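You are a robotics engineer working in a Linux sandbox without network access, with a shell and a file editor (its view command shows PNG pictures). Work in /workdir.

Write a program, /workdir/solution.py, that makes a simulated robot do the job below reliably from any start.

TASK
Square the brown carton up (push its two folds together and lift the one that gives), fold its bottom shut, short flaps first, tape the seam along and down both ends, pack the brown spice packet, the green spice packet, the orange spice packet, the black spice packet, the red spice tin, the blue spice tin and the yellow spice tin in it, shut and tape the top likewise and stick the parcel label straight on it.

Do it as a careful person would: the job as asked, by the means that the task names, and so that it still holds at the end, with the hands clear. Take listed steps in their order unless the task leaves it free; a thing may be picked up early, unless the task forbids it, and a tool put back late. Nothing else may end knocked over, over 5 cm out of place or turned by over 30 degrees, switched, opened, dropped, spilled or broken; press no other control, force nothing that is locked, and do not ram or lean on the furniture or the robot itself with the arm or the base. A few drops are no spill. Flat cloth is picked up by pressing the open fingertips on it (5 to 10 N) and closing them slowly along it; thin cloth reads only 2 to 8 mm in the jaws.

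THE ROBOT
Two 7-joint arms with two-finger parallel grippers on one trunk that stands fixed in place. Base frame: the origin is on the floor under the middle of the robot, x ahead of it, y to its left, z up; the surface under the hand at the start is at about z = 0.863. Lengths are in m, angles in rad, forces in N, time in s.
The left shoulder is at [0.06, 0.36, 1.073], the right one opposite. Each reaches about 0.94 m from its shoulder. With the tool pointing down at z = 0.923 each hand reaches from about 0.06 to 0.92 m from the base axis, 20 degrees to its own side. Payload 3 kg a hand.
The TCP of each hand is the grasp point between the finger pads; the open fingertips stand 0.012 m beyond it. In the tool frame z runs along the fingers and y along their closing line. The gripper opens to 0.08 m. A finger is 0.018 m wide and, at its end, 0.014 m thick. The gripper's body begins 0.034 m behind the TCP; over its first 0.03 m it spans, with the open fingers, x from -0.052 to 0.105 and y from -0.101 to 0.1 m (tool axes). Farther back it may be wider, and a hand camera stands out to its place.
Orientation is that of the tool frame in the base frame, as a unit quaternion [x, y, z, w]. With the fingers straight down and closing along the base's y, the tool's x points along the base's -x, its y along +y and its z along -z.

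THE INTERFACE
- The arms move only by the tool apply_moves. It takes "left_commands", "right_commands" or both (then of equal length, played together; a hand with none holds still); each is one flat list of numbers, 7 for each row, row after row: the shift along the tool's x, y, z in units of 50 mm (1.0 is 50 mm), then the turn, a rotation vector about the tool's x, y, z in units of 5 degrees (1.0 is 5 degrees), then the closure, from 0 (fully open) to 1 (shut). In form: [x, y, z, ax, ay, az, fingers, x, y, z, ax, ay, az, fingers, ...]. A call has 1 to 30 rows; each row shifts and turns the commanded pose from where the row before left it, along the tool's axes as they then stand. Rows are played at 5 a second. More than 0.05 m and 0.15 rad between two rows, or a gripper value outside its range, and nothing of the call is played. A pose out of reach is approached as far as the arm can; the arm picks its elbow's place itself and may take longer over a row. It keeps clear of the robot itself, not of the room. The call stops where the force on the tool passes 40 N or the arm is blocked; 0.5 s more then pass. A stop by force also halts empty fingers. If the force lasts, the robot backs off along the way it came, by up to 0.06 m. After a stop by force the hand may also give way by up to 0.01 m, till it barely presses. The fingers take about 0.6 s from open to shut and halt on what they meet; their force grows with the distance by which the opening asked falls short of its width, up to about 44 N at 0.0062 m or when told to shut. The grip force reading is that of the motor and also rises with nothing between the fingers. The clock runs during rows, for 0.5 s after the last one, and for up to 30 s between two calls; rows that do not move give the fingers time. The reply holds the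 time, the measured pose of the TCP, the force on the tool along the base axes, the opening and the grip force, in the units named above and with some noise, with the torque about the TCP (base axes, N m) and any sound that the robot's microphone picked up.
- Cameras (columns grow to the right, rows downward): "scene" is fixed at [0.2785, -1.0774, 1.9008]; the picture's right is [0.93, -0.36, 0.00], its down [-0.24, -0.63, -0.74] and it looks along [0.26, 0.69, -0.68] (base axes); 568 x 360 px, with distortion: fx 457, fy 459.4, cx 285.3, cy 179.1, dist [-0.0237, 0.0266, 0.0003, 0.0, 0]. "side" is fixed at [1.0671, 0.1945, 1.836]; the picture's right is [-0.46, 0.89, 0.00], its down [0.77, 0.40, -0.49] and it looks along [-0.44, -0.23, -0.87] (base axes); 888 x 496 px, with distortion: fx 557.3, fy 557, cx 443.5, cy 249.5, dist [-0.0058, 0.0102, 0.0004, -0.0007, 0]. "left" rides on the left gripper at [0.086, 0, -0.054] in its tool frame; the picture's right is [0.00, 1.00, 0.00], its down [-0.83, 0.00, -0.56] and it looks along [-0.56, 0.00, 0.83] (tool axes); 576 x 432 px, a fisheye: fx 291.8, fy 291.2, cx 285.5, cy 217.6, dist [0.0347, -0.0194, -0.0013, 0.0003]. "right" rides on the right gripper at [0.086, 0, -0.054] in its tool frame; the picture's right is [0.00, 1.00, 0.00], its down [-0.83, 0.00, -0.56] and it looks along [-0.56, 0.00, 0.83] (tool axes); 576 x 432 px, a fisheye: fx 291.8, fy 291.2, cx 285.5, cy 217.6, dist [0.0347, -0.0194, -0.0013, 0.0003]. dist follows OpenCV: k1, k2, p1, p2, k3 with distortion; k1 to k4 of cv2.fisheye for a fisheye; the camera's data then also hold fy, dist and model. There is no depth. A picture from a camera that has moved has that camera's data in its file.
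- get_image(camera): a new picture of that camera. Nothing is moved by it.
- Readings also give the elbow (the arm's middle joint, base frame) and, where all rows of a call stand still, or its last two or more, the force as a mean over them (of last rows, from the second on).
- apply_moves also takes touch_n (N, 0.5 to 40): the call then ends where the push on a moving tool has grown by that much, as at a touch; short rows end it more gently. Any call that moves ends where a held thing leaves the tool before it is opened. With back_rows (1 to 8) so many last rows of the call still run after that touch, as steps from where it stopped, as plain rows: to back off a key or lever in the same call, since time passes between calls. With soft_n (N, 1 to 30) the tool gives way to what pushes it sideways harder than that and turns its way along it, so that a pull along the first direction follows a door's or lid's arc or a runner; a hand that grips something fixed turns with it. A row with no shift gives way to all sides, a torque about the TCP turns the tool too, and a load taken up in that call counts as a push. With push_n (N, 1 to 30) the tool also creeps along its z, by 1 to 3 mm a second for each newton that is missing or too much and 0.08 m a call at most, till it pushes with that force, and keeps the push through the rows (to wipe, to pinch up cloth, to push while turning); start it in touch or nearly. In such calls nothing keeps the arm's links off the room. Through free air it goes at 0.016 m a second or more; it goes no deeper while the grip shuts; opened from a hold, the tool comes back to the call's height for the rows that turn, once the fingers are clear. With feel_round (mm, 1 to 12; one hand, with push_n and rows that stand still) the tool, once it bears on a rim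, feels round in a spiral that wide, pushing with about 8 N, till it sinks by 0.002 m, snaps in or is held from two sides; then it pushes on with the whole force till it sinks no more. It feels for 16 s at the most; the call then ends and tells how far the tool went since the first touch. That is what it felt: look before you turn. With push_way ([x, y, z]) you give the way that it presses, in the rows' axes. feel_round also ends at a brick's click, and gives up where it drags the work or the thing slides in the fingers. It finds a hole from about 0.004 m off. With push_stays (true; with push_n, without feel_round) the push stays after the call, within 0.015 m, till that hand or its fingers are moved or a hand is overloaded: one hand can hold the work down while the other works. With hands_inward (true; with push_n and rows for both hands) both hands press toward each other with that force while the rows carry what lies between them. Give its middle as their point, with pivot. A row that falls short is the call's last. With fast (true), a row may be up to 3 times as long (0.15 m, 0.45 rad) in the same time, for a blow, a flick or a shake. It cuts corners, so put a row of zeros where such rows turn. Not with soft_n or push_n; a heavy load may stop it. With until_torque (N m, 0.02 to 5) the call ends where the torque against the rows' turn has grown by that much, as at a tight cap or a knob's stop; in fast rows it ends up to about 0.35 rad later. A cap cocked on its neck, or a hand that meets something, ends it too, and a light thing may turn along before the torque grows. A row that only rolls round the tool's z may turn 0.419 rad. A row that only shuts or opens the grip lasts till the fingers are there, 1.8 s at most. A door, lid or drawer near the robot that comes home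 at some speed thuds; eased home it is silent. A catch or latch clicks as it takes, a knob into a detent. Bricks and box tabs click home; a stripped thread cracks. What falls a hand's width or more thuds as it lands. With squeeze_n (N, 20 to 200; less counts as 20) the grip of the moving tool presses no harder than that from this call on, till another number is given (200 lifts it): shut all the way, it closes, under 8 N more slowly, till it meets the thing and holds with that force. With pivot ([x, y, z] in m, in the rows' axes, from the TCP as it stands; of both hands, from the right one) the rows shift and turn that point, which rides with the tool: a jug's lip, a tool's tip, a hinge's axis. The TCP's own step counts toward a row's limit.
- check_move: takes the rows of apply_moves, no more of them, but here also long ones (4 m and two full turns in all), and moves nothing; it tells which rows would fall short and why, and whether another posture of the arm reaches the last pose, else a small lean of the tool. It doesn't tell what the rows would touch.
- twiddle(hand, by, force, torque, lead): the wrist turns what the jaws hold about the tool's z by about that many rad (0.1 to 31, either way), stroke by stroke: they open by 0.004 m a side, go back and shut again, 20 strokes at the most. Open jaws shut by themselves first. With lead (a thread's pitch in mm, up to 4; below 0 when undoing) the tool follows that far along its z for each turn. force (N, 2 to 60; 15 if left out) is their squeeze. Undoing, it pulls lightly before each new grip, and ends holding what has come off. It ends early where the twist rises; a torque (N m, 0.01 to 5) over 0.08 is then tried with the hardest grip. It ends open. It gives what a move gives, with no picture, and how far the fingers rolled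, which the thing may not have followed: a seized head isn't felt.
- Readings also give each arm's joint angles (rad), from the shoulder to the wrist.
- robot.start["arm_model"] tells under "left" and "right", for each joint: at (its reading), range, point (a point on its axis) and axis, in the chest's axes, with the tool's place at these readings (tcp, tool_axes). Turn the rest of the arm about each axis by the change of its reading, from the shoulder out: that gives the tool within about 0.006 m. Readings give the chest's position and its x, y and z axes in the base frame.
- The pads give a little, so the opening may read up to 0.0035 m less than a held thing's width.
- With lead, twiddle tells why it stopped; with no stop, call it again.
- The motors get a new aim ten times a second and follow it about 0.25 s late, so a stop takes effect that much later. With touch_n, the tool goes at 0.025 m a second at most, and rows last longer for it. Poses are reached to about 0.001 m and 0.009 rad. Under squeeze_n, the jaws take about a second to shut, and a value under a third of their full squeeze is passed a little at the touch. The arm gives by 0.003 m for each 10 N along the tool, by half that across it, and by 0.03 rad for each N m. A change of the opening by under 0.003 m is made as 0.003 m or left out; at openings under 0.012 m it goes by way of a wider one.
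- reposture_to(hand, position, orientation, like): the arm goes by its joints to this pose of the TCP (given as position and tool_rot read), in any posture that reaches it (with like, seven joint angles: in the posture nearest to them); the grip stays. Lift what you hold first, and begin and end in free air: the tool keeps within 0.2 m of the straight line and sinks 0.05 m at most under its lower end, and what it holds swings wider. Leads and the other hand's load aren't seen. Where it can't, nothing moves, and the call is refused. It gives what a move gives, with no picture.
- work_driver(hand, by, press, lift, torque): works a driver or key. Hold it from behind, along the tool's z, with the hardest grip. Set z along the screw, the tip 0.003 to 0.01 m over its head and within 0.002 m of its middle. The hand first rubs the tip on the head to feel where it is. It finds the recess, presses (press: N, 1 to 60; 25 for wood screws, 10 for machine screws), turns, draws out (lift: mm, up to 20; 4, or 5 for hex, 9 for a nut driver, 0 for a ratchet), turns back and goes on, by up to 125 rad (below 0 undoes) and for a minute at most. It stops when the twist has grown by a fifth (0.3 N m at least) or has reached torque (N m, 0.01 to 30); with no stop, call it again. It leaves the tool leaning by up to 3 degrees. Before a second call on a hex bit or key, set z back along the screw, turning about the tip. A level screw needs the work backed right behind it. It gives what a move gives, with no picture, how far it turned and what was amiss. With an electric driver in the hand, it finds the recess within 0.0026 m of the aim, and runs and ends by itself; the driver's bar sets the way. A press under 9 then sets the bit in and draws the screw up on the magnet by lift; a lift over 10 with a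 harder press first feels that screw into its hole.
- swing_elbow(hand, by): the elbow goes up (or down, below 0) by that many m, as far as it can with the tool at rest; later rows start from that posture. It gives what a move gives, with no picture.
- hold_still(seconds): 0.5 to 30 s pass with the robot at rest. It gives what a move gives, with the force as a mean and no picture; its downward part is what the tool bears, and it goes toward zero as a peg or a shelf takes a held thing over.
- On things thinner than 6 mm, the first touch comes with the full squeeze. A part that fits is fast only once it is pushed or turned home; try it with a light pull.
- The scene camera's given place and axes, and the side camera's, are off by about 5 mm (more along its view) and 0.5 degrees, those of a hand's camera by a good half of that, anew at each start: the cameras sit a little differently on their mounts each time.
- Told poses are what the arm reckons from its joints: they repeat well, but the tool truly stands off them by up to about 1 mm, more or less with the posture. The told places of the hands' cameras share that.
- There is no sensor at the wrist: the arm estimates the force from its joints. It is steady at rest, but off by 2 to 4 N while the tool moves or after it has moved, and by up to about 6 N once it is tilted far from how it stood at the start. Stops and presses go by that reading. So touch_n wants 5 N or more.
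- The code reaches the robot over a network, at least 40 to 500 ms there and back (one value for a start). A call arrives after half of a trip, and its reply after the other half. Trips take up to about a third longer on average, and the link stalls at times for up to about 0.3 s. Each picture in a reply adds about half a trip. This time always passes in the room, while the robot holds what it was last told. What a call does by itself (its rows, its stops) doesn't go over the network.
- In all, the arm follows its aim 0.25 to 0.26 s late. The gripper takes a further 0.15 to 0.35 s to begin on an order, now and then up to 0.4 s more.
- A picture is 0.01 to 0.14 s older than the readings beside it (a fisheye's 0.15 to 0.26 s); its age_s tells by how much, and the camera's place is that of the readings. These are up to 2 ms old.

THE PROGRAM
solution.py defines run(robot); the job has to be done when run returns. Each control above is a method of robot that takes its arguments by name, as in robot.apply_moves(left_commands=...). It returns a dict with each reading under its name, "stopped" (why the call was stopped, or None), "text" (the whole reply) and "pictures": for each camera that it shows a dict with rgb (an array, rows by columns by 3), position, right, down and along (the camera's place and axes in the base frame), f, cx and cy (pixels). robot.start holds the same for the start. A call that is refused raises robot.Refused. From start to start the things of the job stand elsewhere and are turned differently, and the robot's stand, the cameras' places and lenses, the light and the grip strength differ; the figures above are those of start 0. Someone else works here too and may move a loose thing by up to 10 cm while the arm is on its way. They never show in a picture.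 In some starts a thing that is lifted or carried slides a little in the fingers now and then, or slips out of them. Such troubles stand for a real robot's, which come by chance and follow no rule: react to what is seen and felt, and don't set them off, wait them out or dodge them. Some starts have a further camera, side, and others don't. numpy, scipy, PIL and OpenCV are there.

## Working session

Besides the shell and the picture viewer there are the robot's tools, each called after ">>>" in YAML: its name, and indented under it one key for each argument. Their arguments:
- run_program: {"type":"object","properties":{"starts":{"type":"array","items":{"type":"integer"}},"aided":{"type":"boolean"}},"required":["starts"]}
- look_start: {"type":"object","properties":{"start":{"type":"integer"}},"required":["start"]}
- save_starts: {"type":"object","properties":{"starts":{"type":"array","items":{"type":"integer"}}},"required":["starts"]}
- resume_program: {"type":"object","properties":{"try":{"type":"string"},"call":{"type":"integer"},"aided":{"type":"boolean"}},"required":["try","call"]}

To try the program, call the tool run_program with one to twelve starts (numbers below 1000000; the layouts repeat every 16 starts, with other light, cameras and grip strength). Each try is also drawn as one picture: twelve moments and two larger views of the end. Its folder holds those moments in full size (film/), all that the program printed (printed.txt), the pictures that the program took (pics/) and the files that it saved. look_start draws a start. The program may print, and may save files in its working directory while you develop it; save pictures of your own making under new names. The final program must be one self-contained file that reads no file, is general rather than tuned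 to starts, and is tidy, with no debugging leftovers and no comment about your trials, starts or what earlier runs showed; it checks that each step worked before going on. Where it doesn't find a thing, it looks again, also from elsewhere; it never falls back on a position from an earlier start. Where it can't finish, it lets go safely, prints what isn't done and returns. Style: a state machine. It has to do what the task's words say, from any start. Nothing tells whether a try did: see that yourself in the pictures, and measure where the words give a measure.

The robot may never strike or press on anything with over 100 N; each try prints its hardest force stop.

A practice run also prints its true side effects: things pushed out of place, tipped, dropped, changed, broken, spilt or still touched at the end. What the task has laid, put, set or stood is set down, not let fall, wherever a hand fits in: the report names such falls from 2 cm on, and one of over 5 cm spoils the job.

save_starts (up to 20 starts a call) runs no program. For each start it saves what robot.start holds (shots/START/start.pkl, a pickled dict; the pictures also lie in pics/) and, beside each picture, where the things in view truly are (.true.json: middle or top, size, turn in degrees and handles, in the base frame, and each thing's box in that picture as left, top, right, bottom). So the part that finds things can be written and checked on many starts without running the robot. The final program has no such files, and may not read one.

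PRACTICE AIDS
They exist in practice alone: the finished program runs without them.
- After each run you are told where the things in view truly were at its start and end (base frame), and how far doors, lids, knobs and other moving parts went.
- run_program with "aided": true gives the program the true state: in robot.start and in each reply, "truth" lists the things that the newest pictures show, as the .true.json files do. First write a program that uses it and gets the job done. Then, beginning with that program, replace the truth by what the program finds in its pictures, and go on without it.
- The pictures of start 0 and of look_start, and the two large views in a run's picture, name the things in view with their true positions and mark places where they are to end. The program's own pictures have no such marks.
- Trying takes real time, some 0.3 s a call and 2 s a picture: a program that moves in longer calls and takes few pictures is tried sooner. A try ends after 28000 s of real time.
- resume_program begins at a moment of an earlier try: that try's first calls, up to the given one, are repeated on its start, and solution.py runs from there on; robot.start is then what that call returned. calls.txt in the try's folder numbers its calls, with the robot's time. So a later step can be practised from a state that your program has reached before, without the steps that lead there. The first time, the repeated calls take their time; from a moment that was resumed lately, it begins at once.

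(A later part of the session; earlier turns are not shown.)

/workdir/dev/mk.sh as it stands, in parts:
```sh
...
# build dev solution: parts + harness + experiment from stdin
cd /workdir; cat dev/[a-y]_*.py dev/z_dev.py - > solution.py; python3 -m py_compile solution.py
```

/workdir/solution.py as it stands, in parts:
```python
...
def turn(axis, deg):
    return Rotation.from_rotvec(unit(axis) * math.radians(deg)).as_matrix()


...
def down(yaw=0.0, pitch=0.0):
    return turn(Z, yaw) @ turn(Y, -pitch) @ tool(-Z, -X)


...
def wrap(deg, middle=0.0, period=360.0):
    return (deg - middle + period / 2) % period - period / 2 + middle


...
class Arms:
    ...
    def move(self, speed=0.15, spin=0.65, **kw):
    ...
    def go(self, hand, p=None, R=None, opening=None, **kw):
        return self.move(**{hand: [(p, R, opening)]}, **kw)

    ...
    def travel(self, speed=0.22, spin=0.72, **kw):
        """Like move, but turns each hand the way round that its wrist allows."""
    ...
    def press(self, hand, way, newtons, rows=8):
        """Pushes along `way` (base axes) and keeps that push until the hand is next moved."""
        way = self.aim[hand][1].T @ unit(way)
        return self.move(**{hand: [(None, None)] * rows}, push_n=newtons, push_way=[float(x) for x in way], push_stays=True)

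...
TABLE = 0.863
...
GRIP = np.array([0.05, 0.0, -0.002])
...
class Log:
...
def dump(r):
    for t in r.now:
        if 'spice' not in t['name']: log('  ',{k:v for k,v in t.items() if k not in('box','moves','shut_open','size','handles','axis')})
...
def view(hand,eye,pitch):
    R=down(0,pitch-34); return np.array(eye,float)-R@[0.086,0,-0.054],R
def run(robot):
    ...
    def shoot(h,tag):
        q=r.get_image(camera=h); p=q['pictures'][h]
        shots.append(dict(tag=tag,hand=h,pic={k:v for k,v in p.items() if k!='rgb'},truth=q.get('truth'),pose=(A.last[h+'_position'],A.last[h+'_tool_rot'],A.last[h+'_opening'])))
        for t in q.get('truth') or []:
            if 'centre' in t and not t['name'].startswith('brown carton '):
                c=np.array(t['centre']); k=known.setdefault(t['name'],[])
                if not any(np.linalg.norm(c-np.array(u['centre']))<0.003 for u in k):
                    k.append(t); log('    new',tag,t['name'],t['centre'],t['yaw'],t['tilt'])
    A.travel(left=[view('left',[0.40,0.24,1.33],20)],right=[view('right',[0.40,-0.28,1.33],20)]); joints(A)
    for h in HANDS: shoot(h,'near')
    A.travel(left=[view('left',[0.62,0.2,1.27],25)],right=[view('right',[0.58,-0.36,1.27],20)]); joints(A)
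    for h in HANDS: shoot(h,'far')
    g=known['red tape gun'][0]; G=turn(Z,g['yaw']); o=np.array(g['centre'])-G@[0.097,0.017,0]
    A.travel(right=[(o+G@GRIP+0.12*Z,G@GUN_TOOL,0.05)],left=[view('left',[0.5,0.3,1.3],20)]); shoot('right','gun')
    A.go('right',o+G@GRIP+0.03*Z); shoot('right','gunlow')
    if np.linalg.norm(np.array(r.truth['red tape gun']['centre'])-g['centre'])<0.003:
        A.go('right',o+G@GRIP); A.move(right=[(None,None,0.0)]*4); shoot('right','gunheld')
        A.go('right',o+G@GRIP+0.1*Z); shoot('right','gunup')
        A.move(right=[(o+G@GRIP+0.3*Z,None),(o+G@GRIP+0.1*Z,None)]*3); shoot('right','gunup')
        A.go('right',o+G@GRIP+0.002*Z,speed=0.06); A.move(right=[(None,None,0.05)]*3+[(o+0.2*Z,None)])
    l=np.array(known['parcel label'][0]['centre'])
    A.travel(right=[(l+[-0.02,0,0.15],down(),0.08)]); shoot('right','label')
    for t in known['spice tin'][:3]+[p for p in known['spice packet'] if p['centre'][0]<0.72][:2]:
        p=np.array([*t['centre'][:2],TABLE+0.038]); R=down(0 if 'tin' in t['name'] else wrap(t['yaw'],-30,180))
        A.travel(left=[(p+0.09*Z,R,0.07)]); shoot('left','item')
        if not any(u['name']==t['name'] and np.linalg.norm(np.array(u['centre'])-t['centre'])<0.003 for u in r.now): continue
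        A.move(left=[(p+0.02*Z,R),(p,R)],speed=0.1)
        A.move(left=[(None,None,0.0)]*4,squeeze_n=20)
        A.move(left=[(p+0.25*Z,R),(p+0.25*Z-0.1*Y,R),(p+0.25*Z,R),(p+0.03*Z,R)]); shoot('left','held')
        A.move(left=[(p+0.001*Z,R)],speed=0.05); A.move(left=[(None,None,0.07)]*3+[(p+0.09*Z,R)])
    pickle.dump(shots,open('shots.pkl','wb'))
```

View /workdir/v/m.png

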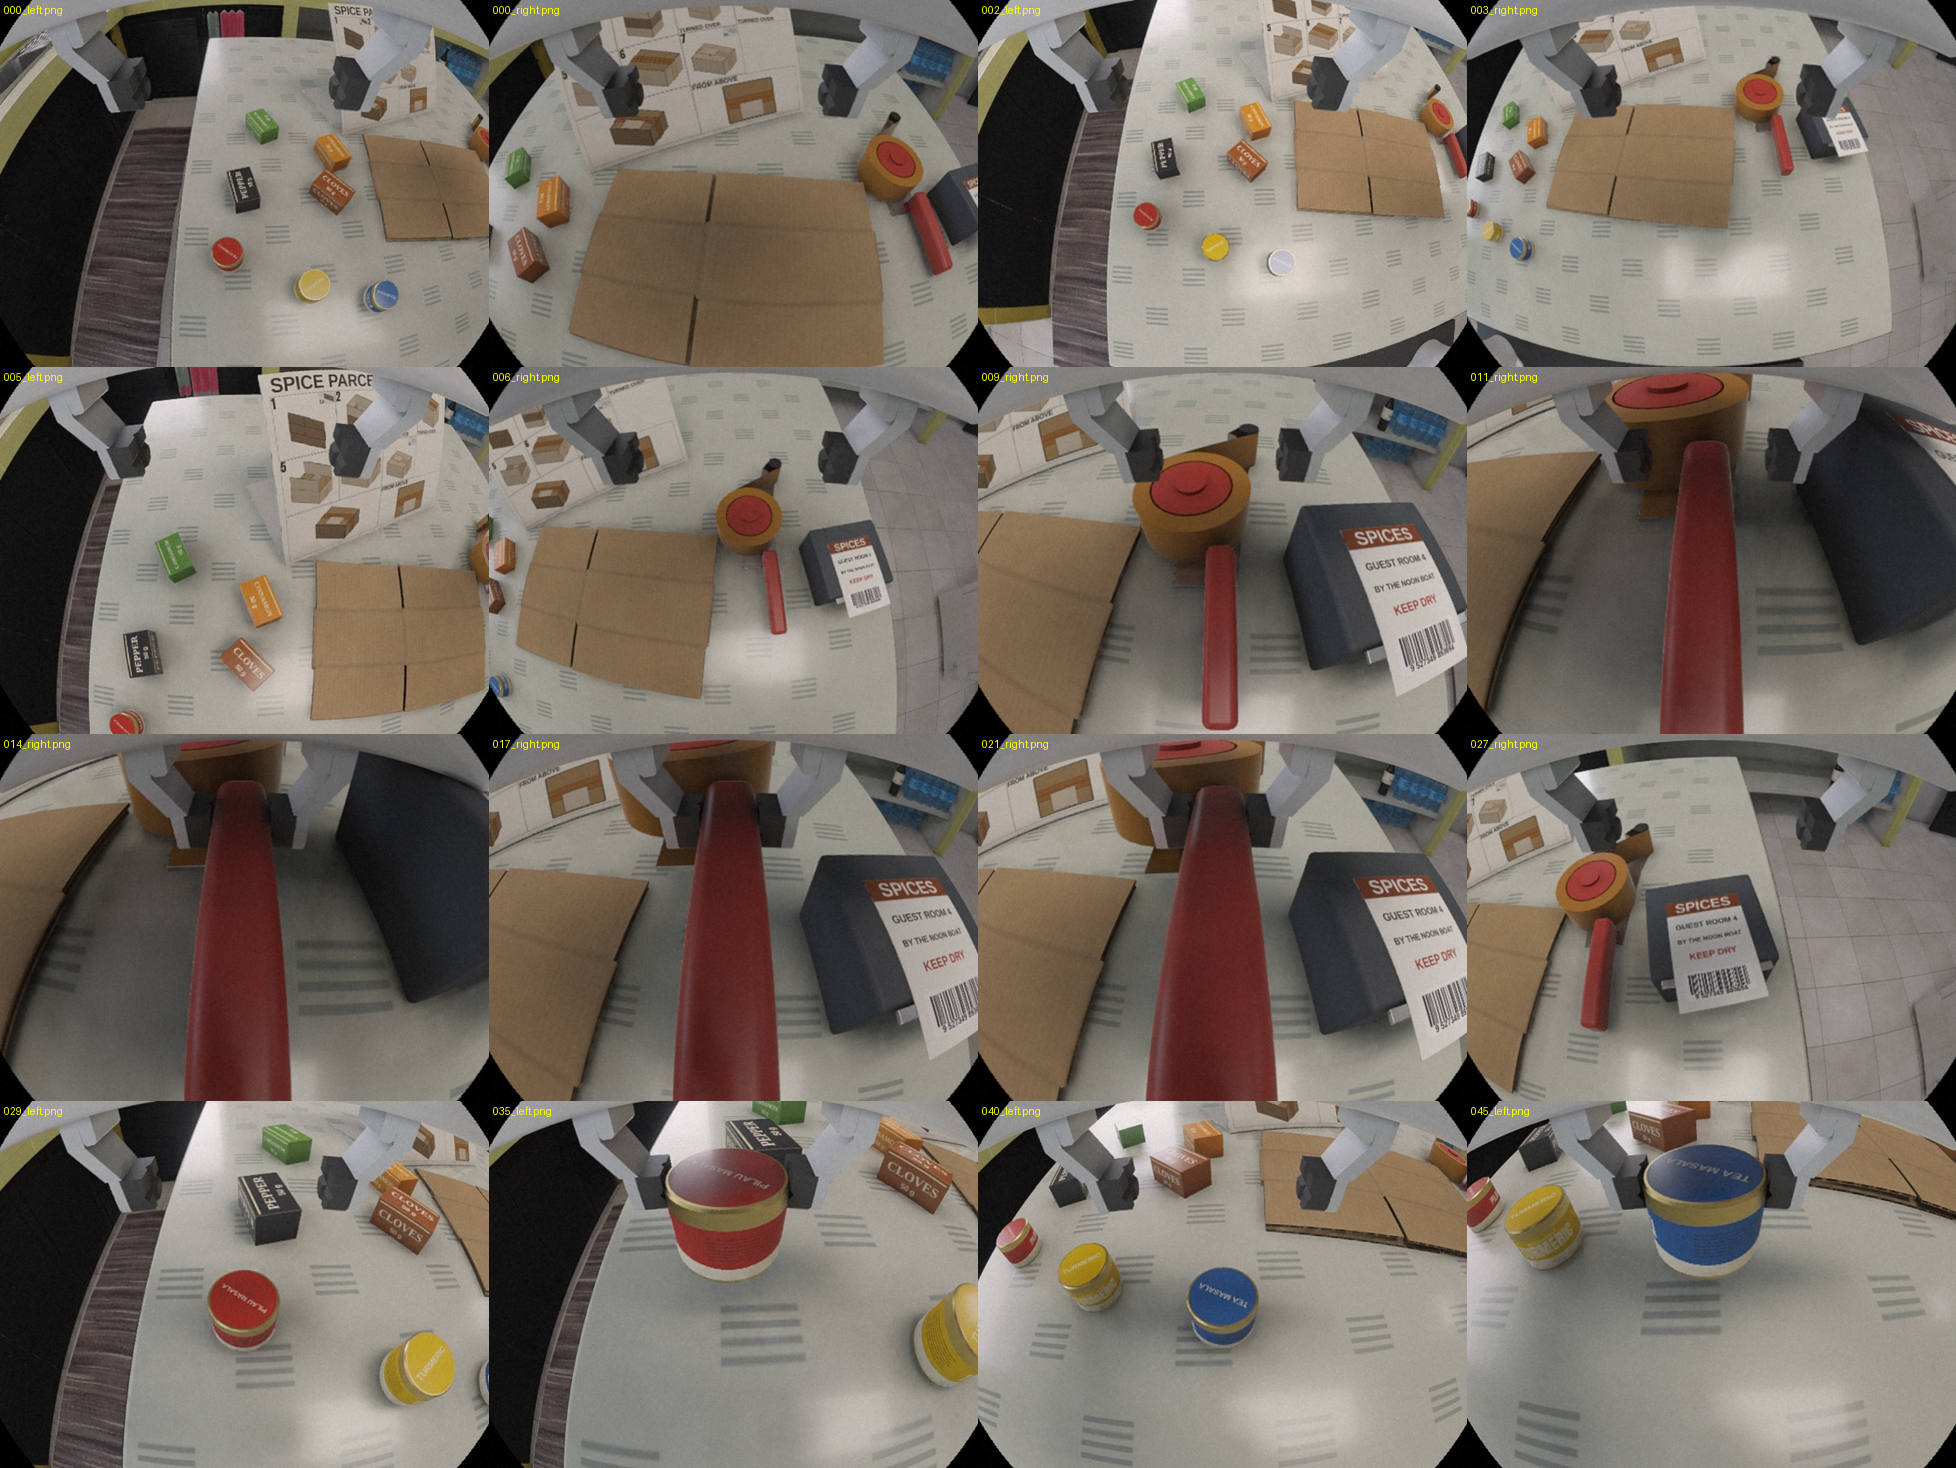

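```bash
cd /workdir
python3 - <<'E'
s=open('solution.py').read()
s=s.replace("""        A.go('right',o+G@GRIP); A.move(right=[(None,None,0.0)]*4); shoot('right','gunheld')
        A.go('right',o+G@GRIP+0.1*Z); shoot('right','gunup')
        A.move(right=[(o+G@GRIP+0.3*Z,None),(o+G@GRIP+0.1*Z,None)]*3); shoot('right','gunup')
        A.go('right',o+G@GRIP+0.002*Z,speed=0.06); A.move(right=[(None,None,0.05)]*3+[(o+0.2*Z,None)])
""","""      if not A.go('right',o+G@GRIP,touch_n=10)['stopped']:
        A.move(right=[(None,None,0.0)]*4); shoot('right','gunheld')
        A.go('right',o+G@GRIP+0.1*Z); shoot('right','gunup')
        A.move(right=[(o+G@GRIP+0.3*Z,None),(o+G@GRIP+0.1*Z,None)]*3); shoot('right','gunup')
        A.go('right',o+G@GRIP+0.04*Z); A.go('right',o+G@GRIP+0.002*Z,touch_n=10)
    A.move(right=[(None,None,0.05)]*3+[(o+0.2*Z,None)])
""")
s=s.replace("A.move(left=[(p+0.02*Z,R),(p,R)],speed=0.1)","A.move(left=[(p+0.025*Z,R)]); A.move(left=[(p,R)],touch_n=10)")
s=s.replace("A.move(left=[(p+0.001*Z,R)],speed=0.05);","A.move(left=[(p+0.001*Z,R)],touch_n=10);")
s=s.replace("""    pickle.dump(shots""","""    c=known['brown carton'][-1]; e=turn(Z,c['yaw'])@X; m=np.array([*c['centre'][:2],TABLE])+0.085*e
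    A.travel(left=[view('left',[0.45,0.3,1.3],20)])
    y=wrap(c['yaw']+90,30,180)
    A.travel(right=[(m+0.15*Z,down(y),0.08)]); shoot('right','carton')
    A.go('right',m+0.04*Z); A.go('right',m+0.01*Z,touch_n=6)
    A.press('right',-Z,10)
    p=A.aim['right'][0]
    A.move(right=[(p-0.02*X,down(y+8)),(p-0.04*X,down(y))],speed=0.04,spin=0.3,push_n=10); shoot('right','dragged')
    A.go('right',m+0.15*Z); shoot('right','dragged')
    pickle.dump(shots""")
open('solution.py','w').write(s)
E
python3 -m py_compile solution.py
```

```text
(no output)
```

>>> run_program:
  starts: [17,18,19,20,21,22,23,24]
  aided: true

```text
start 17: the program ran to its end; ended at 160 s after 78 calls; force stops 0; side effects: none; picture: runs/044_start17/film.png
truly, at the start (base frame, m): brown carton middle [0.629, -0.116, 0.865], turned -58.0 degrees; spice packet middle [0.874, 0.287, 0.882], turned -166.0 degrees; brown carton inside top [0.591, -0.14, 0.951], turned -58.0 degrees; spice packet middle [0.425, 0.051, 0.882], turned 24.0 degrees; spice packet middle [0.657, 0.184, 0.882], turned -171.0 degrees; spice packet middle [0.781, 0.154, 0.882], turned -98.0 degrees; spice tin middle [0.608, 0.086, 0.882], turned -100.0 degrees; spice tin middle [0.618, 0.306, 0.882], turned 50.0 degrees; spice tin middle [0.467, 0.267, 0.882], turned -22.0 degrees; parcel label middle [0.767, -0.65, 0.938], turned -81.0 degrees; brown carton left bottom flap middle [0.534, -0.134, 0.872], turned to 0.0 degrees (shut 90.0, open 0.0); brown carton front bottom flap middle [0.549, -0.166, 0.865], turned to 0.0 degrees (shut 90.0, open 0.0); brown carton back bottom flap middle [0.639, -0.31, 0.875], turned to 0.0 degrees (shut 90.0, open 0.0); brown carton left wall middle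 [0.61, -0.087, 0.872], turned to 2.0 degrees (shut 90.0, open 0.0); brown carton right bottom flap middle [0.661, -0.338, 0.868], turned to -0.0 degrees (shut 90.0, open 0.0); brown carton back wall middle [0.719, -0.261, 0.875], turned to 178.0 degrees (shut 90.0, open 0.0)
truly, at the end (base frame, m): brown carton middle [0.595, -0.118, 0.865], turned -58.0 degrees; spice packet middle [0.874, 0.287, 0.882], turned -166.0 degrees; brown carton inside top [0.557, -0.141, 0.951], turned -58.0 degrees; spice packet middle [0.425, 0.051, 0.882], turned 24.0 degrees; spice packet middle [0.656, 0.185, 0.882], turned -171.0 degrees; spice packet middle [0.781, 0.154, 0.882], turned -98.0 degrees; spice tin middle [0.609, 0.089, 0.882], turned -100.0 degrees; spice tin middle [0.618, 0.307, 0.882], turned 50.0 degrees; spice tin middle [0.467, 0.268, 0.882], turned -22.0 degrees; parcel label middle [0.767, -0.65, 0.938], turned -81.0 degrees; brown carton back wall middle [0.684, -0.262, 0.875], turned to 178.0 degrees (shut 90.0, open 0.0); brown carton back top flap middle [0.764, -0.213, 0.875], turned to 0.0 degrees (shut 90.0, open 0.0); brown carton right top flap middle [0.779, -0.245, 0.868], turned to -0.0 degrees (shut 90.0, open 0.0); brown carton front top flap middle [0.675, -0.068, 0.865], turned to 0.0 degrees (shut 90.0, open 0.0); brown carton back bottom flap middle [0.604, -0.311, 0.875], turned to 0.0 degrees (shut 90.0, open 0.0); brown carton left wall middle [0.577, -0.088, 0.872], turned to 2.0 degrees (shut 90.0, open 0.0)
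truly, parts that move: brown carton left bottom flap turns from 90 (shut) to 0 (open) degrees: 0 at the start, 0 to 0 on the way, 0 at the end; brown carton front bottom flap turns from 90 (shut) to 0 (open) degrees: 0 at the start, 0 to 0 on the way, 0 at the end; brown carton back bottom flap turns from 90 (shut) to 0 (open) degrees: 0 at the start, 0 to 0 on the way, 0 at the end; brown carton left wall turns from 90 (shut) to 0 (open) degrees: 2 at the start, 2 to 2 on the way, 2 at the end; brown carton right bottom flap turns from 90 (shut) to 0 (open) degrees: -0 at the start, -0 to -0 on the way, -0 at the end; brown carton back wall turns from 90 (shut) to 0 (open) degrees: 178 at the start, 178 to 178 on the way, 178 at the end; brown carton back top flap turns from 90 (shut) to 0 (open) degrees: 0 at the start, 0 to 0 on the way, 0 at the end; brown carton right top flap turns from 90 (shut) to 0 (open) degrees: -0 at the start, -0 to -0 on the way, -0 at the end

start 18: the program ran to its end; ended at 143 s after 69 calls; force stops 0; side effects: none; picture: runs/044_start18/film.png
truly, at the start (base frame, m): brown carton middle [0.689, -0.019, 0.865], turned -90.0 degrees; spice packet middle [0.726, 0.163, 0.882], turned -81.0 degrees; brown carton inside top [0.644, -0.019, 0.951], turned -90.0 degrees; spice packet middle [0.905, 0.153, 0.882], turned -33.0 degrees; spice packet middle [0.818, 0.232, 0.882], turned -5.0 degrees; spice packet middle [0.631, 0.359, 0.882], turned -154.0 degrees; spice tin middle [0.589, 0.224, 0.882], turned 125.0 degrees; spice tin middle [0.443, 0.213, 0.882], turned -155.0 degrees; spice tin middle [0.667, 0.278, 0.882], turned -15.0 degrees; parcel label middle [0.746, -0.591, 0.938], turned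 -89.0 degrees; brown carton back bottom flap middle [0.596, -0.19, 0.875], turned to 0.0 degrees (shut 90.0, open 0.0); brown carton right bottom flap middle [0.601, -0.225, 0.868], turned to -0.0 degrees (shut 90.0, open 0.0); brown carton front bottom flap middle [0.595, -0.02, 0.865], turned to 0.0 degrees (shut 90.0, open 0.0); brown carton left bottom flap middle [0.598, 0.015, 0.872], turned to 0.0 degrees (shut 90.0, open 0.0); brown carton back wall middle [0.69, -0.189, 0.875], turned to 178.0 degrees (shut 90.0, open 0.0); brown carton left wall middle [0.688, 0.016, 0.872], turned to 2.0 degrees (shut 90.0, open 0.0)
truly, at the end (base frame, m): brown carton middle [0.659, -0.02, 0.865], turned -93.0 degrees; spice packet middle [0.726, 0.163, 0.882], turned -81.0 degrees; brown carton inside top [0.614, -0.018, 0.951], turned -93.0 degrees; spice packet middle [0.905, 0.153, 0.882], turned -33.0 degrees; spice packet middle [0.818, 0.232, 0.882], turned -5.0 degrees; spice packet middle [0.631, 0.359, 0.882], turned -154.0 degrees; spice tin middle [0.589, 0.225, 0.882], turned 125.0 degrees; spice tin middle [0.443, 0.212, 0.882], turned -155.0 degrees; spice tin middle [0.667, 0.278, 0.882], turned -14.0 degrees; parcel label middle [0.746, -0.591, 0.938], turned -89.0 degrees; brown carton back wall middle [0.652, -0.19, 0.875], turned to 178.0 degrees (shut 90.0, open 0.0); brown carton back top flap middle [0.745, -0.194, 0.875], turned to 0.0 degrees (shut 90.0, open 0.0); brown carton front top flap middle [0.753, -0.024, 0.865], turned to 0.0 degrees (shut 90.0, open 0.0); brown carton left wall middle [0.661, 0.015, 0.872], turned to 2.0 degrees (shut 90.0, open 0.0); brown carton right wall middle [0.65, -0.225, 0.868], turned to 2.0 degrees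 (shut 90.0, open 0.0); brown carton left top flap middle [0.75, 0.011, 0.872], turned to 0.0 degrees (shut 90.0, open 0.0)
truly, parts that move: brown carton back bottom flap turns from 90 (shut) to 0 (open) degrees: 0 at the start, 0 to 0 on the way, 0 at the end; brown carton right bottom flap turns from 90 (shut) to 0 (open) degrees: -0 at the start, -0 to -0 on the way, -0 at the end; brown carton front bottom flap turns from 90 (shut) to 0 (open) degrees: 0 at the start, 0 to 0 on the way, 0 at the end; brown carton left bottom flap turns from 90 (shut) to 0 (open) degrees: 0 at the start, 0 to 0 on the way, 0 at the end; brown carton back wall turns from 90 (shut) to 0 (open) degrees: 178 at the start, 178 to 178 on the way, 178 at the end; brown carton left wall turns from 90 (shut) to 0 (open) degrees: 2 at the start, 2 to 2 on the way, 2 at the end; brown carton right top flap turns from 90 (shut) to 0 (open) degrees: -0 at the start, -0 to -0 on the way, -0 at the end; brown carton right wall turns from 90 (shut) to 0 (open) degrees: 2 at the start, 2 to 2 on the way, 2 at the end

start 19: the program ran to its end; ended at 147 s after 78 calls; force stops 0; side effects: parcel cinnamon was dropped, not set down; spice packet was let fall 7 cm into its place; picture: runs/044_start19/film.png
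truly, at the start (base frame, m): brown carton middle [0.559, -0.065, 0.865], turned -160.0 degrees; spice packet middle [0.725, 0.085, 0.882], turned -144.0 degrees; brown carton inside top [0.544, -0.023, 0.951], turned -160.0 degrees; spice packet middle [0.529, 0.157, 0.882], turned -87.0 degrees; spice packet middle [0.482, 0.28, 0.882], turned 118.0 degrees; spice packet middle [0.761, 0.348, 0.882], turned 143.0 degrees; spice tin middle [0.496, 0.448, 0.882], turned -153.0 degrees; spice tin middle [0.625, 0.27, 0.882], turned -81.0 degrees; spice tin middle [0.645, 0.346, 0.882], turned 117.0 degrees; parcel label middle [0.698, -0.514, 0.938], turned -82.0 degrees; brown carton left top flap middle [0.623, -0.137, 0.872], turned to 0.0 degrees (shut 90.0, open 0.0); brown carton front top flap middle [0.592, -0.153, 0.865], turned to 0.0 degrees (shut 90.0, open 0.0); brown carton left wall middle [0.592, -0.053, 0.872], turned to 2.0 degrees (shut 90.0, open 0.0); brown carton back top flap middle [0.432, -0.211, 0.875], turned to 0.0 degrees (shut 90.0, open 0.0); red tape gun middle [0.606, -0.338, 0.892], turned 11.0 degrees; brown carton back wall middle [0.4, -0.123, 0.875], turned to 178.0 degrees (shut 90.0, open 0.0)
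truly, at the end (base frame, m): brown carton middle [0.524, -0.065, 0.865], turned -161.0 degrees; spice packet middle [0.725, 0.085, 0.882], turned -144.0 degrees; brown carton inside top [0.509, -0.023, 0.951], turned -161.0 degrees; spice packet middle [0.529, 0.157, 0.882], turned -87.0 degrees; spice packet middle [0.508, 0.291, 0.882], turned 111.0 degrees; spice packet middle [0.761, 0.348, 0.882], turned 143.0 degrees; spice tin middle [0.497, 0.447, 0.882], turned -153.0 degrees; spice tin middle [0.62, 0.196, 0.882], turned -77.0 degrees; spice tin middle [0.645, 0.345, 0.882], turned 117.0 degrees; parcel label middle [0.698, -0.514, 0.938], turned -82.0 degrees; brown carton left wall middle [0.557, -0.054, 0.872], turned to 2.0 degrees (shut 90.0, open 0.0); brown carton front top flap middle [0.555, -0.154, 0.865], turned to 0.0 degrees (shut 90.0, open 0.0); brown carton back wall middle [0.363, -0.121, 0.875], turned to 178.0 degrees (shut 90.0, open 0.0); brown carton left top flap middle [0.587, -0.139, 0.872], turned to 0.0 degrees (shut 90.0, open 0.0); brown carton front bottom flap middle [0.493, 0.023, 0.865], turned to 0.0 degrees (shut 90.0, open 0.0); brown carton left bottom flap middle [0.527, 0.031, 0.872], turned to 0.0 degrees (shut 90.0, open 0.0)
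truly, parts that move: brown carton left top flap turns from 90 (shut) to 0 (open) degrees: 0 at the start, 0 to 0 on the way, 0 at the end; brown carton front top flap turns from 90 (shut) to 0 (open) degrees: 0 at the start, 0 to 0 on the way, 0 at the end; brown carton left wall turns from 90 (shut) to 0 (open) degrees: 2 at the start, 2 to 2 on the way, 2 at the end; brown carton back top flap turns from 90 (shut) to 0 (open) degrees: 0 at the start, 0 to 0 on the way, 0 at the end; brown carton back wall turns from 90 (shut) to 0 (open) degrees: 178 at the start, 178 to 178 on the way, 178 at the end; brown carton right top flap turns from 90 (shut) to 0 (open) degrees: -0 at the start, -0 to -0 on the way, -0 at the end; brown carton right wall turns from 90 (shut) to 0 (open) degrees: 2 at the start, 2 to 2 on the way, 2 at the end; brown carton left bottom flap turns from 90 (shut) to 0 (open) degrees: 0 at the start, 0 to 0 on the way, 0 at the end

start 20: the program ran to its end; ended at 150 s after 78 calls; force stops 0; side effects: none; picture: runs/044_start20/film.png
truly, at the start (base frame, m): brown carton middle [0.627, -0.018, 0.865], turned -91.0 degrees; spice packet middle [0.581, 0.194, 0.882], turned -63.0 degrees; brown carton inside top [0.582, -0.017, 0.951], turned -91.0 degrees; spice packet middle [0.528, 0.305, 0.882], turned 166.0 degrees; spice packet middle [0.74, 0.237, 0.882], turned -49.0 degrees; spice packet middle [0.834, 0.336, 0.882], turned 168.0 degrees; spice tin middle [0.498, 0.204, 0.882], turned 84.0 degrees; spice tin middle [0.397, 0.052, 0.882], turned -33.0 degrees; spice tin middle [0.434, 0.32, 0.882], turned -63.0 degrees; parcel label middle [0.683, -0.546, 0.938], turned -93.0 degrees; brown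 carton back wall middle [0.624, -0.187, 0.875], turned to 178.0 degrees (shut 90.0, open 0.0); brown carton back bottom flap middle [0.53, -0.186, 0.875], turned to 0.0 degrees (shut 90.0, open 0.0); brown carton front bottom flap middle [0.533, -0.016, 0.865], turned to 0.0 degrees (shut 90.0, open 0.0); brown carton back top flap middle [0.718, -0.189, 0.875], turned to 0.0 degrees (shut 90.0, open 0.0); brown carton left bottom flap middle [0.538, 0.019, 0.872], turned to 0.0 degrees (shut 90.0, open 0.0); brown carton left wall middle [0.628, 0.018, 0.872], turned to 2.0 degrees (shut 90.0, open 0.0)
truly, at the end (base frame, m): brown carton middle [0.599, -0.018, 0.865], turned -95.0 degrees; spice packet middle [0.581, 0.194, 0.882], turned -63.0 degrees; brown carton inside top [0.554, -0.014, 0.951], turned -95.0 degrees; spice packet middle [0.527, 0.306, 0.882], turned 166.0 degrees; spice packet middle [0.74, 0.237, 0.882], turned -49.0 degrees; spice packet middle [0.834, 0.336, 0.882], turned 168.0 degrees; spice tin middle [0.498, 0.204, 0.882], turned 84.0 degrees; spice tin middle [0.428, 0.128, 0.882], turned -30.0 degrees; spice tin middle [0.434, 0.32, 0.882], turned -63.0 degrees; parcel label middle [0.683, -0.546, 0.938], turned -93.0 degrees; brown carton back wall middle [0.584, -0.188, 0.875], turned to 178.0 degrees (shut 90.0, open 0.0); brown carton back top flap middle [0.677, -0.196, 0.875], turned to 0.0 degrees (shut 90.0, open 0.0); brown carton front top flap middle [0.692, -0.027, 0.865], turned to 0.0 degrees (shut 90.0, open 0.0); brown carton left wall middle [0.602, 0.017, 0.872], turned to 2.0 degrees (shut 90.0, open 0.0); brown carton left top flap middle [0.691, 0.009, 0.872], turned to 0.0 degrees (shut 90.0, open 0.0);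 brown carton back bottom flap middle [0.49, -0.179, 0.875], turned to 0.0 degrees (shut 90.0, open 0.0)
truly, parts that move: brown carton back wall turns from 90 (shut) to 0 (open) degrees: 178 at the start, 178 to 178 on the way, 178 at the end; brown carton back bottom flap turns from 90 (shut) to 0 (open) degrees: 0 at the start, 0 to 0 on the way, 0 at the end; brown carton front bottom flap turns from 90 (shut) to 0 (open) degrees: 0 at the start, 0 to 0 on the way, 0 at the end; brown carton back top flap turns from 90 (shut) to 0 (open) degrees: 0 at the start, 0 to 0 on the way, 0 at the end; brown carton left bottom flap turns from 90 (shut) to 0 (open) degrees: 0 at the start, 0 to 0 on the way, 0 at the end; brown carton left wall turns from 90 (shut) to 0 (open) degrees: 2 at the start, 2 to 2 on the way, 2 at the end; brown carton left top flap turns from 90 (shut) to 0 (open) degrees: 0 at the start, 0 to 0 on the way, 0 at the end; brown carton right bottom flap turns from 90 (shut) to 0 (open) degrees: -0 at the start, -0 to -0 on the way, -0 at the end

start 21: the program crashed; ended at 92 s after 48 calls; force stops 0; side effects: parcel turmeric is still touched; picture: runs/044_start21/film.png
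truly, at the start (base frame, m): spice packet middle [0.539, 0.234, 0.882], turned -160.0 degrees; brown carton inside top [0.536, 0.034, 0.951], turned 174.0 degrees; spice packet middle [0.582, 0.367, 0.882], turned -21.0 degrees; spice packet middle [0.8, 0.203, 0.882], turned -88.0 degrees; spice packet middle [0.773, 0.385, 0.882], turned 91.0 degrees; spice tin middle [0.456, 0.321, 0.882], turned -41.0 degrees; spice tin middle [0.442, 0.208, 0.882], turned -125.0 degrees; spice tin middle [0.651, 0.256, 0.882], turned 77.0 degrees; parcel label middle [0.687, -0.543, 0.938], turned -96.0 degrees; brown carton left wall middle [0.567, -0.014, 0.872], turned to 2.0 degrees (shut 90.0, open 0.0); brown carton left top flap middle [0.558, -0.103, 0.872], turned to 0.0 degrees (shut 90.0, open 0.0); brown carton front top flap middle [0.522, -0.104, 0.865], turned to 0.0 degrees (shut 90.0, open 0.0); brown carton left bottom flap middle [0.576, 0.076, 0.872], turned to 0.0 degrees (shut 90.0, open 0.0); brown carton front bottom flap middle [0.541, 0.083, 0.865], turned to 0.0 degrees (shut 90.0, open 0.0); brown carton back wall middle [0.363, 0.007, 0.875], turned to 178.0 degrees (shut 90.0, open 0.0); brown carton back top flap middle [0.353, -0.086, 0.875], turned to 0.0 degrees (shut 90.0, open 0.0)
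truly, at the end (base frame, m): brown carton middle [0.532, -0.01, 0.865], turned 174.0 degrees; spice packet middle [0.539, 0.234, 0.882], turned -160.0 degrees; brown carton inside top [0.536, 0.034, 0.951], turned 174.0 degrees; spice packet middle [0.582, 0.367, 0.882], turned -21.0 degrees; spice packet middle [0.8, 0.203, 0.882], turned -88.0 degrees; spice packet middle [0.773, 0.385, 0.882], turned 91.0 degrees; spice tin middle [0.456, 0.323, 0.882], turned -41.0 degrees; spice tin middle [0.442, 0.209, 0.882], turned -125.0 degrees; spice tin middle [0.651, 0.257, 0.912], turned 77.0 degrees; parcel label middle [0.687, -0.543, 0.938], turned -96.0 degrees; label feeder middle [0.713, -0.546, 0.9], turned -96.0 degrees; brown carton left bottom flap middle [0.576, 0.076, 0.872], turned to 0.0 degrees (shut 90.0, open 0.0); brown carton front bottom flap middle [0.541, 0.083, 0.865], turned to 0.0 degrees (shut 90.0, open 0.0); red tape gun middle [0.569, -0.42, 0.892], turned 2.0 degrees; brown carton left wall middle [0.567, -0.014, 0.872], turned to 2.0 degrees (shut 90.0, open 0.0); utensil drawer middle [0.834, 0.34, 0.706], slid to 0.0 (shut 0.0, open 0.224)
truly, parts that move: brown carton left wall turns from 90 (shut) to 0 (open) degrees: 2 at the start, 2 to 2 on the way, 2 at the end; brown carton left top flap turns from 90 (shut) to 0 (open) degrees: 0 at the start, 0 to 0 on the way, 0 at the end; brown carton front top flap turns from 90 (shut) to 0 (open) degrees: 0 at the start, 0 to 0 on the way, 0 at the end; brown carton left bottom flap turns from 90 (shut) to 0 (open) degrees: 0 at the start, 0 to 0 on the way, 0 at the end; brown carton front bottom flap turns from 90 (shut) to 0 (open) degrees: 0 at the start, 0 to 0 on the way, 0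 at the end; brown carton back wall turns from 90 (shut) to 0 (open) degrees: 178 at the start, 178 to 178 on the way, 178 at the end; brown carton back top flap turns from 90 (shut) to 0 (open) degrees: 0 at the start, 0 to 0 on the way, 0 at the end; brown carton back bottom flap turns from 90 (shut) to 0 (open) degrees: 0 at the start, 0 to 0 on the way, 0 at the end
Traceback (most recent call last):
  File "solution.py", line 448, in run
    A.move(left=[(p+0.25*Z,R),(p+0.25*Z-0.1*Y,R),(p+0.25*Z,R),(p+0.03*Z,R)]); shoot('left','held')
                                                                              ~~~~~^^^^^^^^^^^^^^^
  File "solution.py", line 425, in shoot
    k.append(t); log('    new',tag,t['name'],t['centre'],t['yaw'],t['tilt'])
                                                         ~^^^^^^^
KeyError: 'yaw'

start 22: the program ran to its end; ended at 135 s after 78 calls; force stops 0; side effects: none; picture: runs/044_start22/film.png
truly, at the start (base frame, m): brown carton middle [0.635, -0.093, 0.865], turned -168.0 degrees; spice packet middle [0.708, 0.224, 0.882], turned -28.0 degrees; brown carton inside top [0.626, -0.049, 0.951], turned -168.0 degrees; spice packet middle [0.566, 0.284, 0.882], turned 103.0 degrees; spice packet middle [0.859, 0.293, 0.882], turned -109.0 degrees; spice packet middle [0.709, 0.306, 0.882], turned -5.0 degrees; spice tin middle [0.523, 0.146, 0.882], turned 130.0 degrees; spice tin middle [0.701, 0.403, 0.882], turned -22.0 degrees; spice tin middle [0.463, 0.252, 0.882], turned -148.0 degrees; parcel label middle [0.7, -0.567, 0.938], turned -86.0 degrees; brown carton left top flap middle [0.688, -0.173, 0.872], turned to 0.0 degrees (shut 90.0, open 0.0); brown carton front top flap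 middle [0.655, -0.185, 0.865], turned to 0.0 degrees (shut 90.0, open 0.0); brown carton left wall middle [0.67, -0.085, 0.872], turned to 2.0 degrees (shut 90.0, open 0.0); brown carton back top flap middle [0.489, -0.22, 0.875], turned to 0.0 degrees (shut 90.0, open 0.0); brown carton back wall middle [0.469, -0.128, 0.875], turned to 178.0 degrees (shut 90.0, open 0.0); brown carton left bottom flap middle [0.651, 0.003, 0.872], turned to 0.0 degrees (shut 90.0, open 0.0)
truly, at the end (base frame, m): brown carton middle [0.601, -0.094, 0.865], turned -169.0 degrees; spice packet middle [0.708, 0.224, 0.882], turned -28.0 degrees; brown carton inside top [0.592, -0.05, 0.951], turned -169.0 degrees; spice packet middle [0.565, 0.283, 0.882], turned 103.0 degrees; spice packet middle [0.859, 0.293, 0.882], turned -109.0 degrees; spice packet middle [0.709, 0.306, 0.882], turned -5.0 degrees; spice tin middle [0.523, 0.146, 0.882], turned 130.0 degrees; spice tin middle [0.701, 0.403, 0.882], turned -22.0 degrees; spice tin middle [0.462, 0.252, 0.882], turned -148.0 degrees; parcel label middle [0.7, -0.567, 0.938], turned -86.0 degrees; brown carton left wall middle [0.635, -0.087, 0.872], turned to 2.0 degrees (shut 90.0, open 0.0); brown carton front top flap middle [0.619, -0.186, 0.865], turned to 0.0 degrees (shut 90.0, open 0.0); brown carton back wall middle [0.434, -0.127, 0.875], turned to 178.0 degrees (shut 90.0, open 0.0); brown carton left top flap middle [0.653, -0.175, 0.872], turned to 0.0 degrees (shut 90.0, open 0.0); brown carton front bottom flap middle [0.583, -0.002, 0.865], turned to 0.0 degrees (shut 90.0, open 0.0); brown carton left bottom flap middle [0.618, 0.001, 0.872], turned to 0.0 degrees (shut 90.0, open 0.0)
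truly, parts that move: brown carton left top flap turns from 90 (shut) to 0 (open) degrees: 0 at the start, 0 to 0 on the way, 0 at the end; brown carton front top flap turns from 90 (shut) to 0 (open) degrees: 0 at the start, 0 to 0 on the way, 0 at the end; brown carton left wall turns from 90 (shut) to 0 (open) degrees: 2 at the start, 2 to 2 on the way, 2 at the end; brown carton back top flap turns from 90 (shut) to 0 (open) degrees: 0 at the start, 0 to 0 on the way, 0 at the end; brown carton back wall turns from 90 (shut) to 0 (open) degrees: 178 at the start, 178 to 178 on the way, 178 at the end; brown carton left bottom flap turns from 90 (shut) to 0 (open) degrees: 0 at the start, 0 to 0 on the way, 0 at the end; brown carton right top flap turns from 90 (shut) to 0 (open) degrees: -0 at the start, -0 to -0 on the way, -0 at the end; brown carton front bottom flap turns from 90 (shut) to 0 (open) degrees: 0 at the start, 0 to 0 on the way, 0 at the end

start 23: the program crashed; ended at 127 s after 61 calls; force stops 0; side effects: none; picture: runs/044_start23/film.png
truly, at the start (base frame, m): brown carton middle [0.656, 0.046, 0.865], turned -88.0 degrees; spice packet middle [0.707, 0.298, 0.882], turned -91.0 degrees; brown carton inside top [0.611, 0.045, 0.951], turned -88.0 degrees; spice packet middle [0.894, 0.273, 0.882], turned 27.0 degrees; spice packet middle [0.767, 0.422, 0.882], turned 178.0 degrees; spice packet middle [0.664, 0.414, 0.882], turned -151.0 degrees; spice tin middle [0.626, 0.216, 0.882], turned 27.0 degrees; spice tin middle [0.478, 0.198, 0.882], turned 113.0 degrees; spice tin middle [0.567, 0.301, 0.882], turned 73.0 degrees; parcel label middle [0.785, -0.483, 0.938], turned -97.0 degrees; brown carton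 back wall middle [0.662, -0.123, 0.875], turned to 178.0 degrees (shut 90.0, open 0.0); brown carton back bottom flap middle [0.568, -0.127, 0.875], turned to 0.0 degrees (shut 90.0, open 0.0); brown carton back top flap middle [0.755, -0.12, 0.875], turned to 0.0 degrees (shut 90.0, open 0.0); brown carton right top flap middle [0.753, -0.155, 0.868], turned to -0.0 degrees (shut 90.0, open 0.0); red tape gun middle [0.646, -0.314, 0.892], turned 10.0 degrees; brown carton front bottom flap middle [0.562, 0.043, 0.865], turned to 0.0 degrees (shut 90.0, open 0.0)
truly, at the end (base frame, m): brown carton middle [0.656, 0.047, 0.865], turned -88.0 degrees; spice packet middle [0.707, 0.298, 0.882], turned -91.0 degrees; brown carton inside top [0.611, 0.045, 0.951], turned -88.0 degrees; spice packet middle [0.894, 0.273, 0.882], turned 27.0 degrees; spice packet middle [0.767, 0.422, 0.882], turned 178.0 degrees; spice packet middle [0.664, 0.414, 0.882], turned -151.0 degrees; spice tin middle [0.63, 0.306, 0.882], turned 28.0 degrees; spice tin middle [0.478, 0.198, 0.882], turned 113.0 degrees; spice tin middle [0.568, 0.3, 0.882], turned 73.0 degrees; parcel label middle [0.785, -0.483, 0.938], turned -97.0 degrees; label feeder middle [0.811, -0.486, 0.9], turned -97.0 degrees; red tape gun middle [0.646, -0.313, 0.892], turned 11.0 degrees; brown carton left wall middle [0.654, 0.082, 0.872], turned to 2.0 degrees (shut 90.0, open 0.0); brown carton left top flap middle [0.744, 0.085, 0.872], turned to 0.0 degrees (shut 90.0, open 0.0); utensil drawer middle [0.884, 0.39, 0.706], slid to 0.0 (shut 0.0, open 0.224); brown carton left bottom flap middle [0.564, 0.079, 0.872], turned to 0.0 degrees (shut 90.0, open 0.0)
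truly, parts that move: brown carton back wall turns from 90 (shut) to 0 (open) degrees: 178 at the start, 178 to 178 on the way, 178 at the end; brown carton back bottom flap turns from 90 (shut) to 0 (open) degrees: 0 at the start, 0 to 0 on the way, 0 at the end; brown carton back top flap turns from 90 (shut) to 0 (open) degrees: 0 at the start, 0 to 0 on the way, 0 at the end; brown carton right top flap turns from 90 (shut) to 0 (open) degrees: -0 at the start, -0 to -0 on the way, -0 at the end; brown carton front bottom flap turns from 90 (shut) to 0 (open) degrees: 0 at the start, 0 to 0 on the way, 0 at the end; brown carton left bottom flap turns from 90 (shut) to 0 (open) degrees: 0 at the start, 0 to 0 on the way, 0 at the end; brown carton left top flap turns from 90 (shut) to 0 (open) degrees: 0 at the start, 0 to 0 on the way, 0 at the end; brown carton left wall turns from 90 (shut) to 0 (open) degrees: 2 at the start, 2 to 2 on the way, 2 at the end
Traceback (most recent call last):
  File "solution.py", line 444, in run
    A.travel(left=[(p+0.09*Z,R,0.07)]); shoot('left','item')
                                        ~~~~~^^^^^^^^^^^^^^^
  File "solution.py", line 425, in shoot
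    k.append(t); log('    new',tag,t['name'],t['centre'],t['yaw'],t['tilt'])
                                                         ~^^^^^^^
KeyError: 'yaw'

start 24: the program ran to its end; ended at 149 s after 78 calls; force stops 0; side effects: spice packet was let fall 3 cm into its place; picture: runs/044_start24/film.png
truly, at the start (base frame, m): brown carton middle [0.622, -0.019, 0.865], turned -53.0 degrees; spice packet middle [0.685, 0.235, 0.882], turned 6.0 degrees; brown carton inside top [0.586, -0.046, 0.951], turned -53.0 degrees; spice packet middle [0.69, 0.411, 0.882], turned -150.0 degrees; spice packet middle [0.789, 0.151, 0.882], turned -61.0 degrees; spice packet middle [0.727, 0.323, 0.882], turned 95.0 degrees; spice tin middle [0.596, 0.255, 0.882], turned -120.0 degrees; spice tin middle [0.511, 0.193, 0.882], turned -50.0 degrees; spice tin middle [0.554, 0.352, 0.882], turned 173.0 degrees; parcel label middle [0.694, -0.57, 0.938], turned -87.0 degrees; brown carton back bottom flap middle [0.648, -0.211, 0.875], turned to 0.0 degrees (shut 90.0, open 0.0); brown carton right bottom flap middle [0.672, -0.237, 0.868], turned to -0.0 degrees (shut 90.0, open 0.0); brown carton back wall middle [0.724, -0.155, 0.875], turned to 178.0 degrees (shut 90.0, open 0.0); brown carton front bottom flap middle [0.547, -0.075, 0.865], turned to 0.0 degrees (shut 90.0, open 0.0); red tape gun middle [0.667, -0.405, 0.892], turned 6.0 degrees; brown carton left bottom flap middle [0.529, -0.045, 0.872], turned to 0.0 degrees (shut 90.0, open 0.0)
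truly, at the end (base frame, m): spice packet middle [0.774, 0.227, 0.882], turned 6.0 degrees; brown carton inside top [0.553, -0.044, 0.951], turned -55.0 degrees; spice packet middle [0.686, 0.412, 0.882], turned -146.0 degrees; spice packet middle [0.789, 0.151, 0.882], turned -61.0 degrees; spice packet middle [0.727, 0.323, 0.882], turned 95.0 degrees; spice tin middle [0.595, 0.255, 0.882], turned -120.0 degrees; spice tin middle [0.511, 0.193, 0.882], turned -50.0 degrees; spice tin middle [0.554, 0.352, 0.882], turned 173.0 degrees; parcel label middle [0.694, -0.57, 0.938], turned -87.0 degrees; brown carton back wall middle [0.687, -0.158, 0.875], turned to 178.0 degrees (shut 90.0, open 0.0); brown carton back top flap middle [0.764, -0.104, 0.875], turned to 0.0 degrees (shut 90.0, open 0.0); brown carton front top flap middle [0.667, 0.035, 0.865], turned to 0.0 degrees (shut 90.0, open 0.0); brown carton back bottom flap middle [0.61, -0.212, 0.875], turned to 0.0 degrees (shut 90.0, open 0.0); brown carton left wall middle [0.57, 0.01, 0.872], turned to 2.0 degrees (shut 90.0, open 0.0); brown carton left top flap middle [0.643, 0.062, 0.872], turned to 0.0 degrees (shut 90.0, open 0.0); brown carton right bottom flap middle [0.633, -0.238, 0.868], turned to -0.0 degrees (shut 90.0, open 0.0)
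truly, parts that move: brown carton back bottom flap turns from 90 (shut) to 0 (open) degrees: 0 at the start, 0 to 0 on the way, 0 at the end; brown carton right bottom flap turns from 90 (shut) to 0 (open) degrees: -0 at the start, -0 to -0 on the way, -0 at the end; brown carton back wall turns from 90 (shut) to 0 (open) degrees: 178 at the start, 178 to 178 on the way, 178 at the end; brown carton front bottom flap turns from 90 (shut) to 0 (open) degrees: 0 at the start, 0 to 0 on the way, 0 at the end; brown carton left bottom flap turns from 90 (shut) to 0 (open) degrees: 0 at the start, 0 to 0 on the way, 0 at the end; brown carton left top flap turns from 90 (shut) to 0 (open) degrees: 0 at the start, 0 to 0 on the way, 0 at the end; brown carton front top flap turns from 90 (shut) to 0 (open) degrees: 0 at the start, 0 to 0 on the way, 0 at the end; brown carton left wall turns from 90 (shut) to 0 (open) degrees: 2 at the start, 2 to 2 on the way, 2 at the end
```

```bash
cd /workdir; for d in runs/044*; do echo == $d; grep -E "STOP|heard|new (gun|item|label|carton|dragged|held)" $d/log.txt | grep -v "touch" | grep -v "new held.*0.91[1-4]" | cut -c1-150; done
```

```text
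== runs/044_start17
    new gun label feeder [0.793, -0.646, 0.9] -81.0 0
    new gunup red tape gun [0.557, -0.501, 0.991] 3.0 0
    new item spice tin [0.609, 0.089, 0.882] -100.0 0
#73  t153 R(0.6748,-0.1877,0.8883) F(-1.7,1.6,-0.3) o0.0798  STOP:stopped in row 1 (right hand): the force on the tool changed by as much as was asked
    new dragged brown carton [0.595, -0.118, 0.865] -58.0 0
== runs/044_start18
    new gun label feeder [0.772, -0.591, 0.9] -89.0 0
    new gunup red tape gun [0.643, -0.414, 0.977] 9.0 17
#64  t134 R(0.6885,-0.1038,0.8885) F(-0.3,-0.4,0.7) o0.0799  STOP:stopped in row 1 (right hand): the force on the tool changed by as much as was asked
    new dragged brown carton [0.659, -0.02, 0.865] -93.0 0
== runs/044_start19
    new gunup red tape gun [0.605, -0.337, 0.992] 11.0 0
    new gunup red tape gun [0.605, -0.338, 0.977] 11.0 18
#38  t64 L(0.6248,0.1729,1.1519) F(-1.0,-0.3,0.5) o0.0352  STOP:stopped in row 13 (left hand): the held thing left the tool; the commanded pose is now
    new held spice tin [0.621, 0.205, 0.882] -76.0 0
    new item spice tin [0.62, 0.196, 0.882] -77.0 0
#65  t123 L(0.4818,0.2799,1.0359) F(0.5,-0.7,0.1) o0.0282  STOP:stopped in row 5 (left hand): the held thing left the tool; the commanded pose is now 
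    new held spice packet [0.496, 0.284, 0.882] 114.0 0
#67  t129 L(0.4820,0.2800,0.9133) F(0.6,-0.7,2.9) o0.0003  STOP:stopped in row 5 (left hand): the force on the tool changed by as much as was asked; t
    new carton spice packet [0.508, 0.291, 0.882] 111.0 0
#73  t141 R(0.4792,-0.0937,0.8890) F(0.0,-0.7,3.0) o0.0800  STOP:stopped in row 1 (right hand): the force on the tool changed by as much as was asked;
    new dragged brown carton [0.524, -0.065, 0.865] -161.0 0
== runs/044_start20
    new gunup red tape gun [0.529, -0.39, 0.977] 13.0 18
    new held spice tin [0.428, 0.128, 0.882] -30.0 0
#73  t144 R(0.6256,-0.1029,0.8885) F(0.6,-0.7,1.7) o0.0795  STOP:stopped in row 1 (right hand): the force on the tool changed by as much as was asked;
    new dragged brown carton [0.599, -0.018, 0.865] -95.0 0
== runs/044_start21
    new gun brown carton [0.532, -0.01, 0.865] 174.0 0
    new gunup red tape gun [0.568, -0.418, 0.977] 2.0 18
== runs/044_start22
    new gunup red tape gun [0.585, -0.377, 0.992] 15.0 0
    new gunup red tape gun [0.583, -0.378, 0.977] 15.0 17
    new item carton leaflet [0.928, -0.041, 0.996] -87.0 0
#73  t129 R(0.5523,-0.1107,0.8887) F(0.4,-0.5,0.2) o0.0799  STOP:stopped in row 1 (right hand): the force on the tool changed by as much as was asked;
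    new dragged brown carton [0.601, -0.094, 0.865] -169.0 0
== runs/044_start23
    new gunup red tape gun [0.646, -0.314, 0.991] 10.0 0
    new held spice tin [0.641, 0.306, 0.882] 28.0 0
#54  t106 L(0.7071,0.2975,0.9146) F(0.2,-0.6,0.8) o0.0702  STOP:stopped in row 1 (left hand): the force on the tool changed by as much as was asked; t
#58  t119 L(0.7069,0.2983,0.9137) F(-1.2,-0.7,2.2) o0.0000  STOP:stopped in row 1 (left hand): the force on the tool changed by as much as was asked; 
    new item spice tin [0.63, 0.306, 0.882] 28.0 0
== runs/044_start24
    new gunup red tape gun [0.667, -0.406, 0.992] 6.0 0
    new held spice packet [0.774, 0.227, 0.882] 6.0 0
#65  t125 L(0.6898,0.4105,1.0015) F(1.2,-0.8,-1.0) o0.0281  STOP:stopped in row 4 (left hand): the held thing left the tool; the commanded pose is now
    new held spice packet [0.686, 0.41, 0.882] -146.0 0
#67  t130 L(0.6905,0.4113,0.9134) F(1.6,0.6,1.5) o0.0000  STOP:stopped in row 4 (left hand): the force on the tool changed by as much as was asked; th
#73  t142 R(0.6742,-0.0869,0.8883) F(1.7,0.2,4.1) o0.0794  STOP:stopped in row 1 (right hand): the force on the tool changed by as much as was asked; 
    new dragged brown carton [0.59, -0.019, 0.865] -55.0 0
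```

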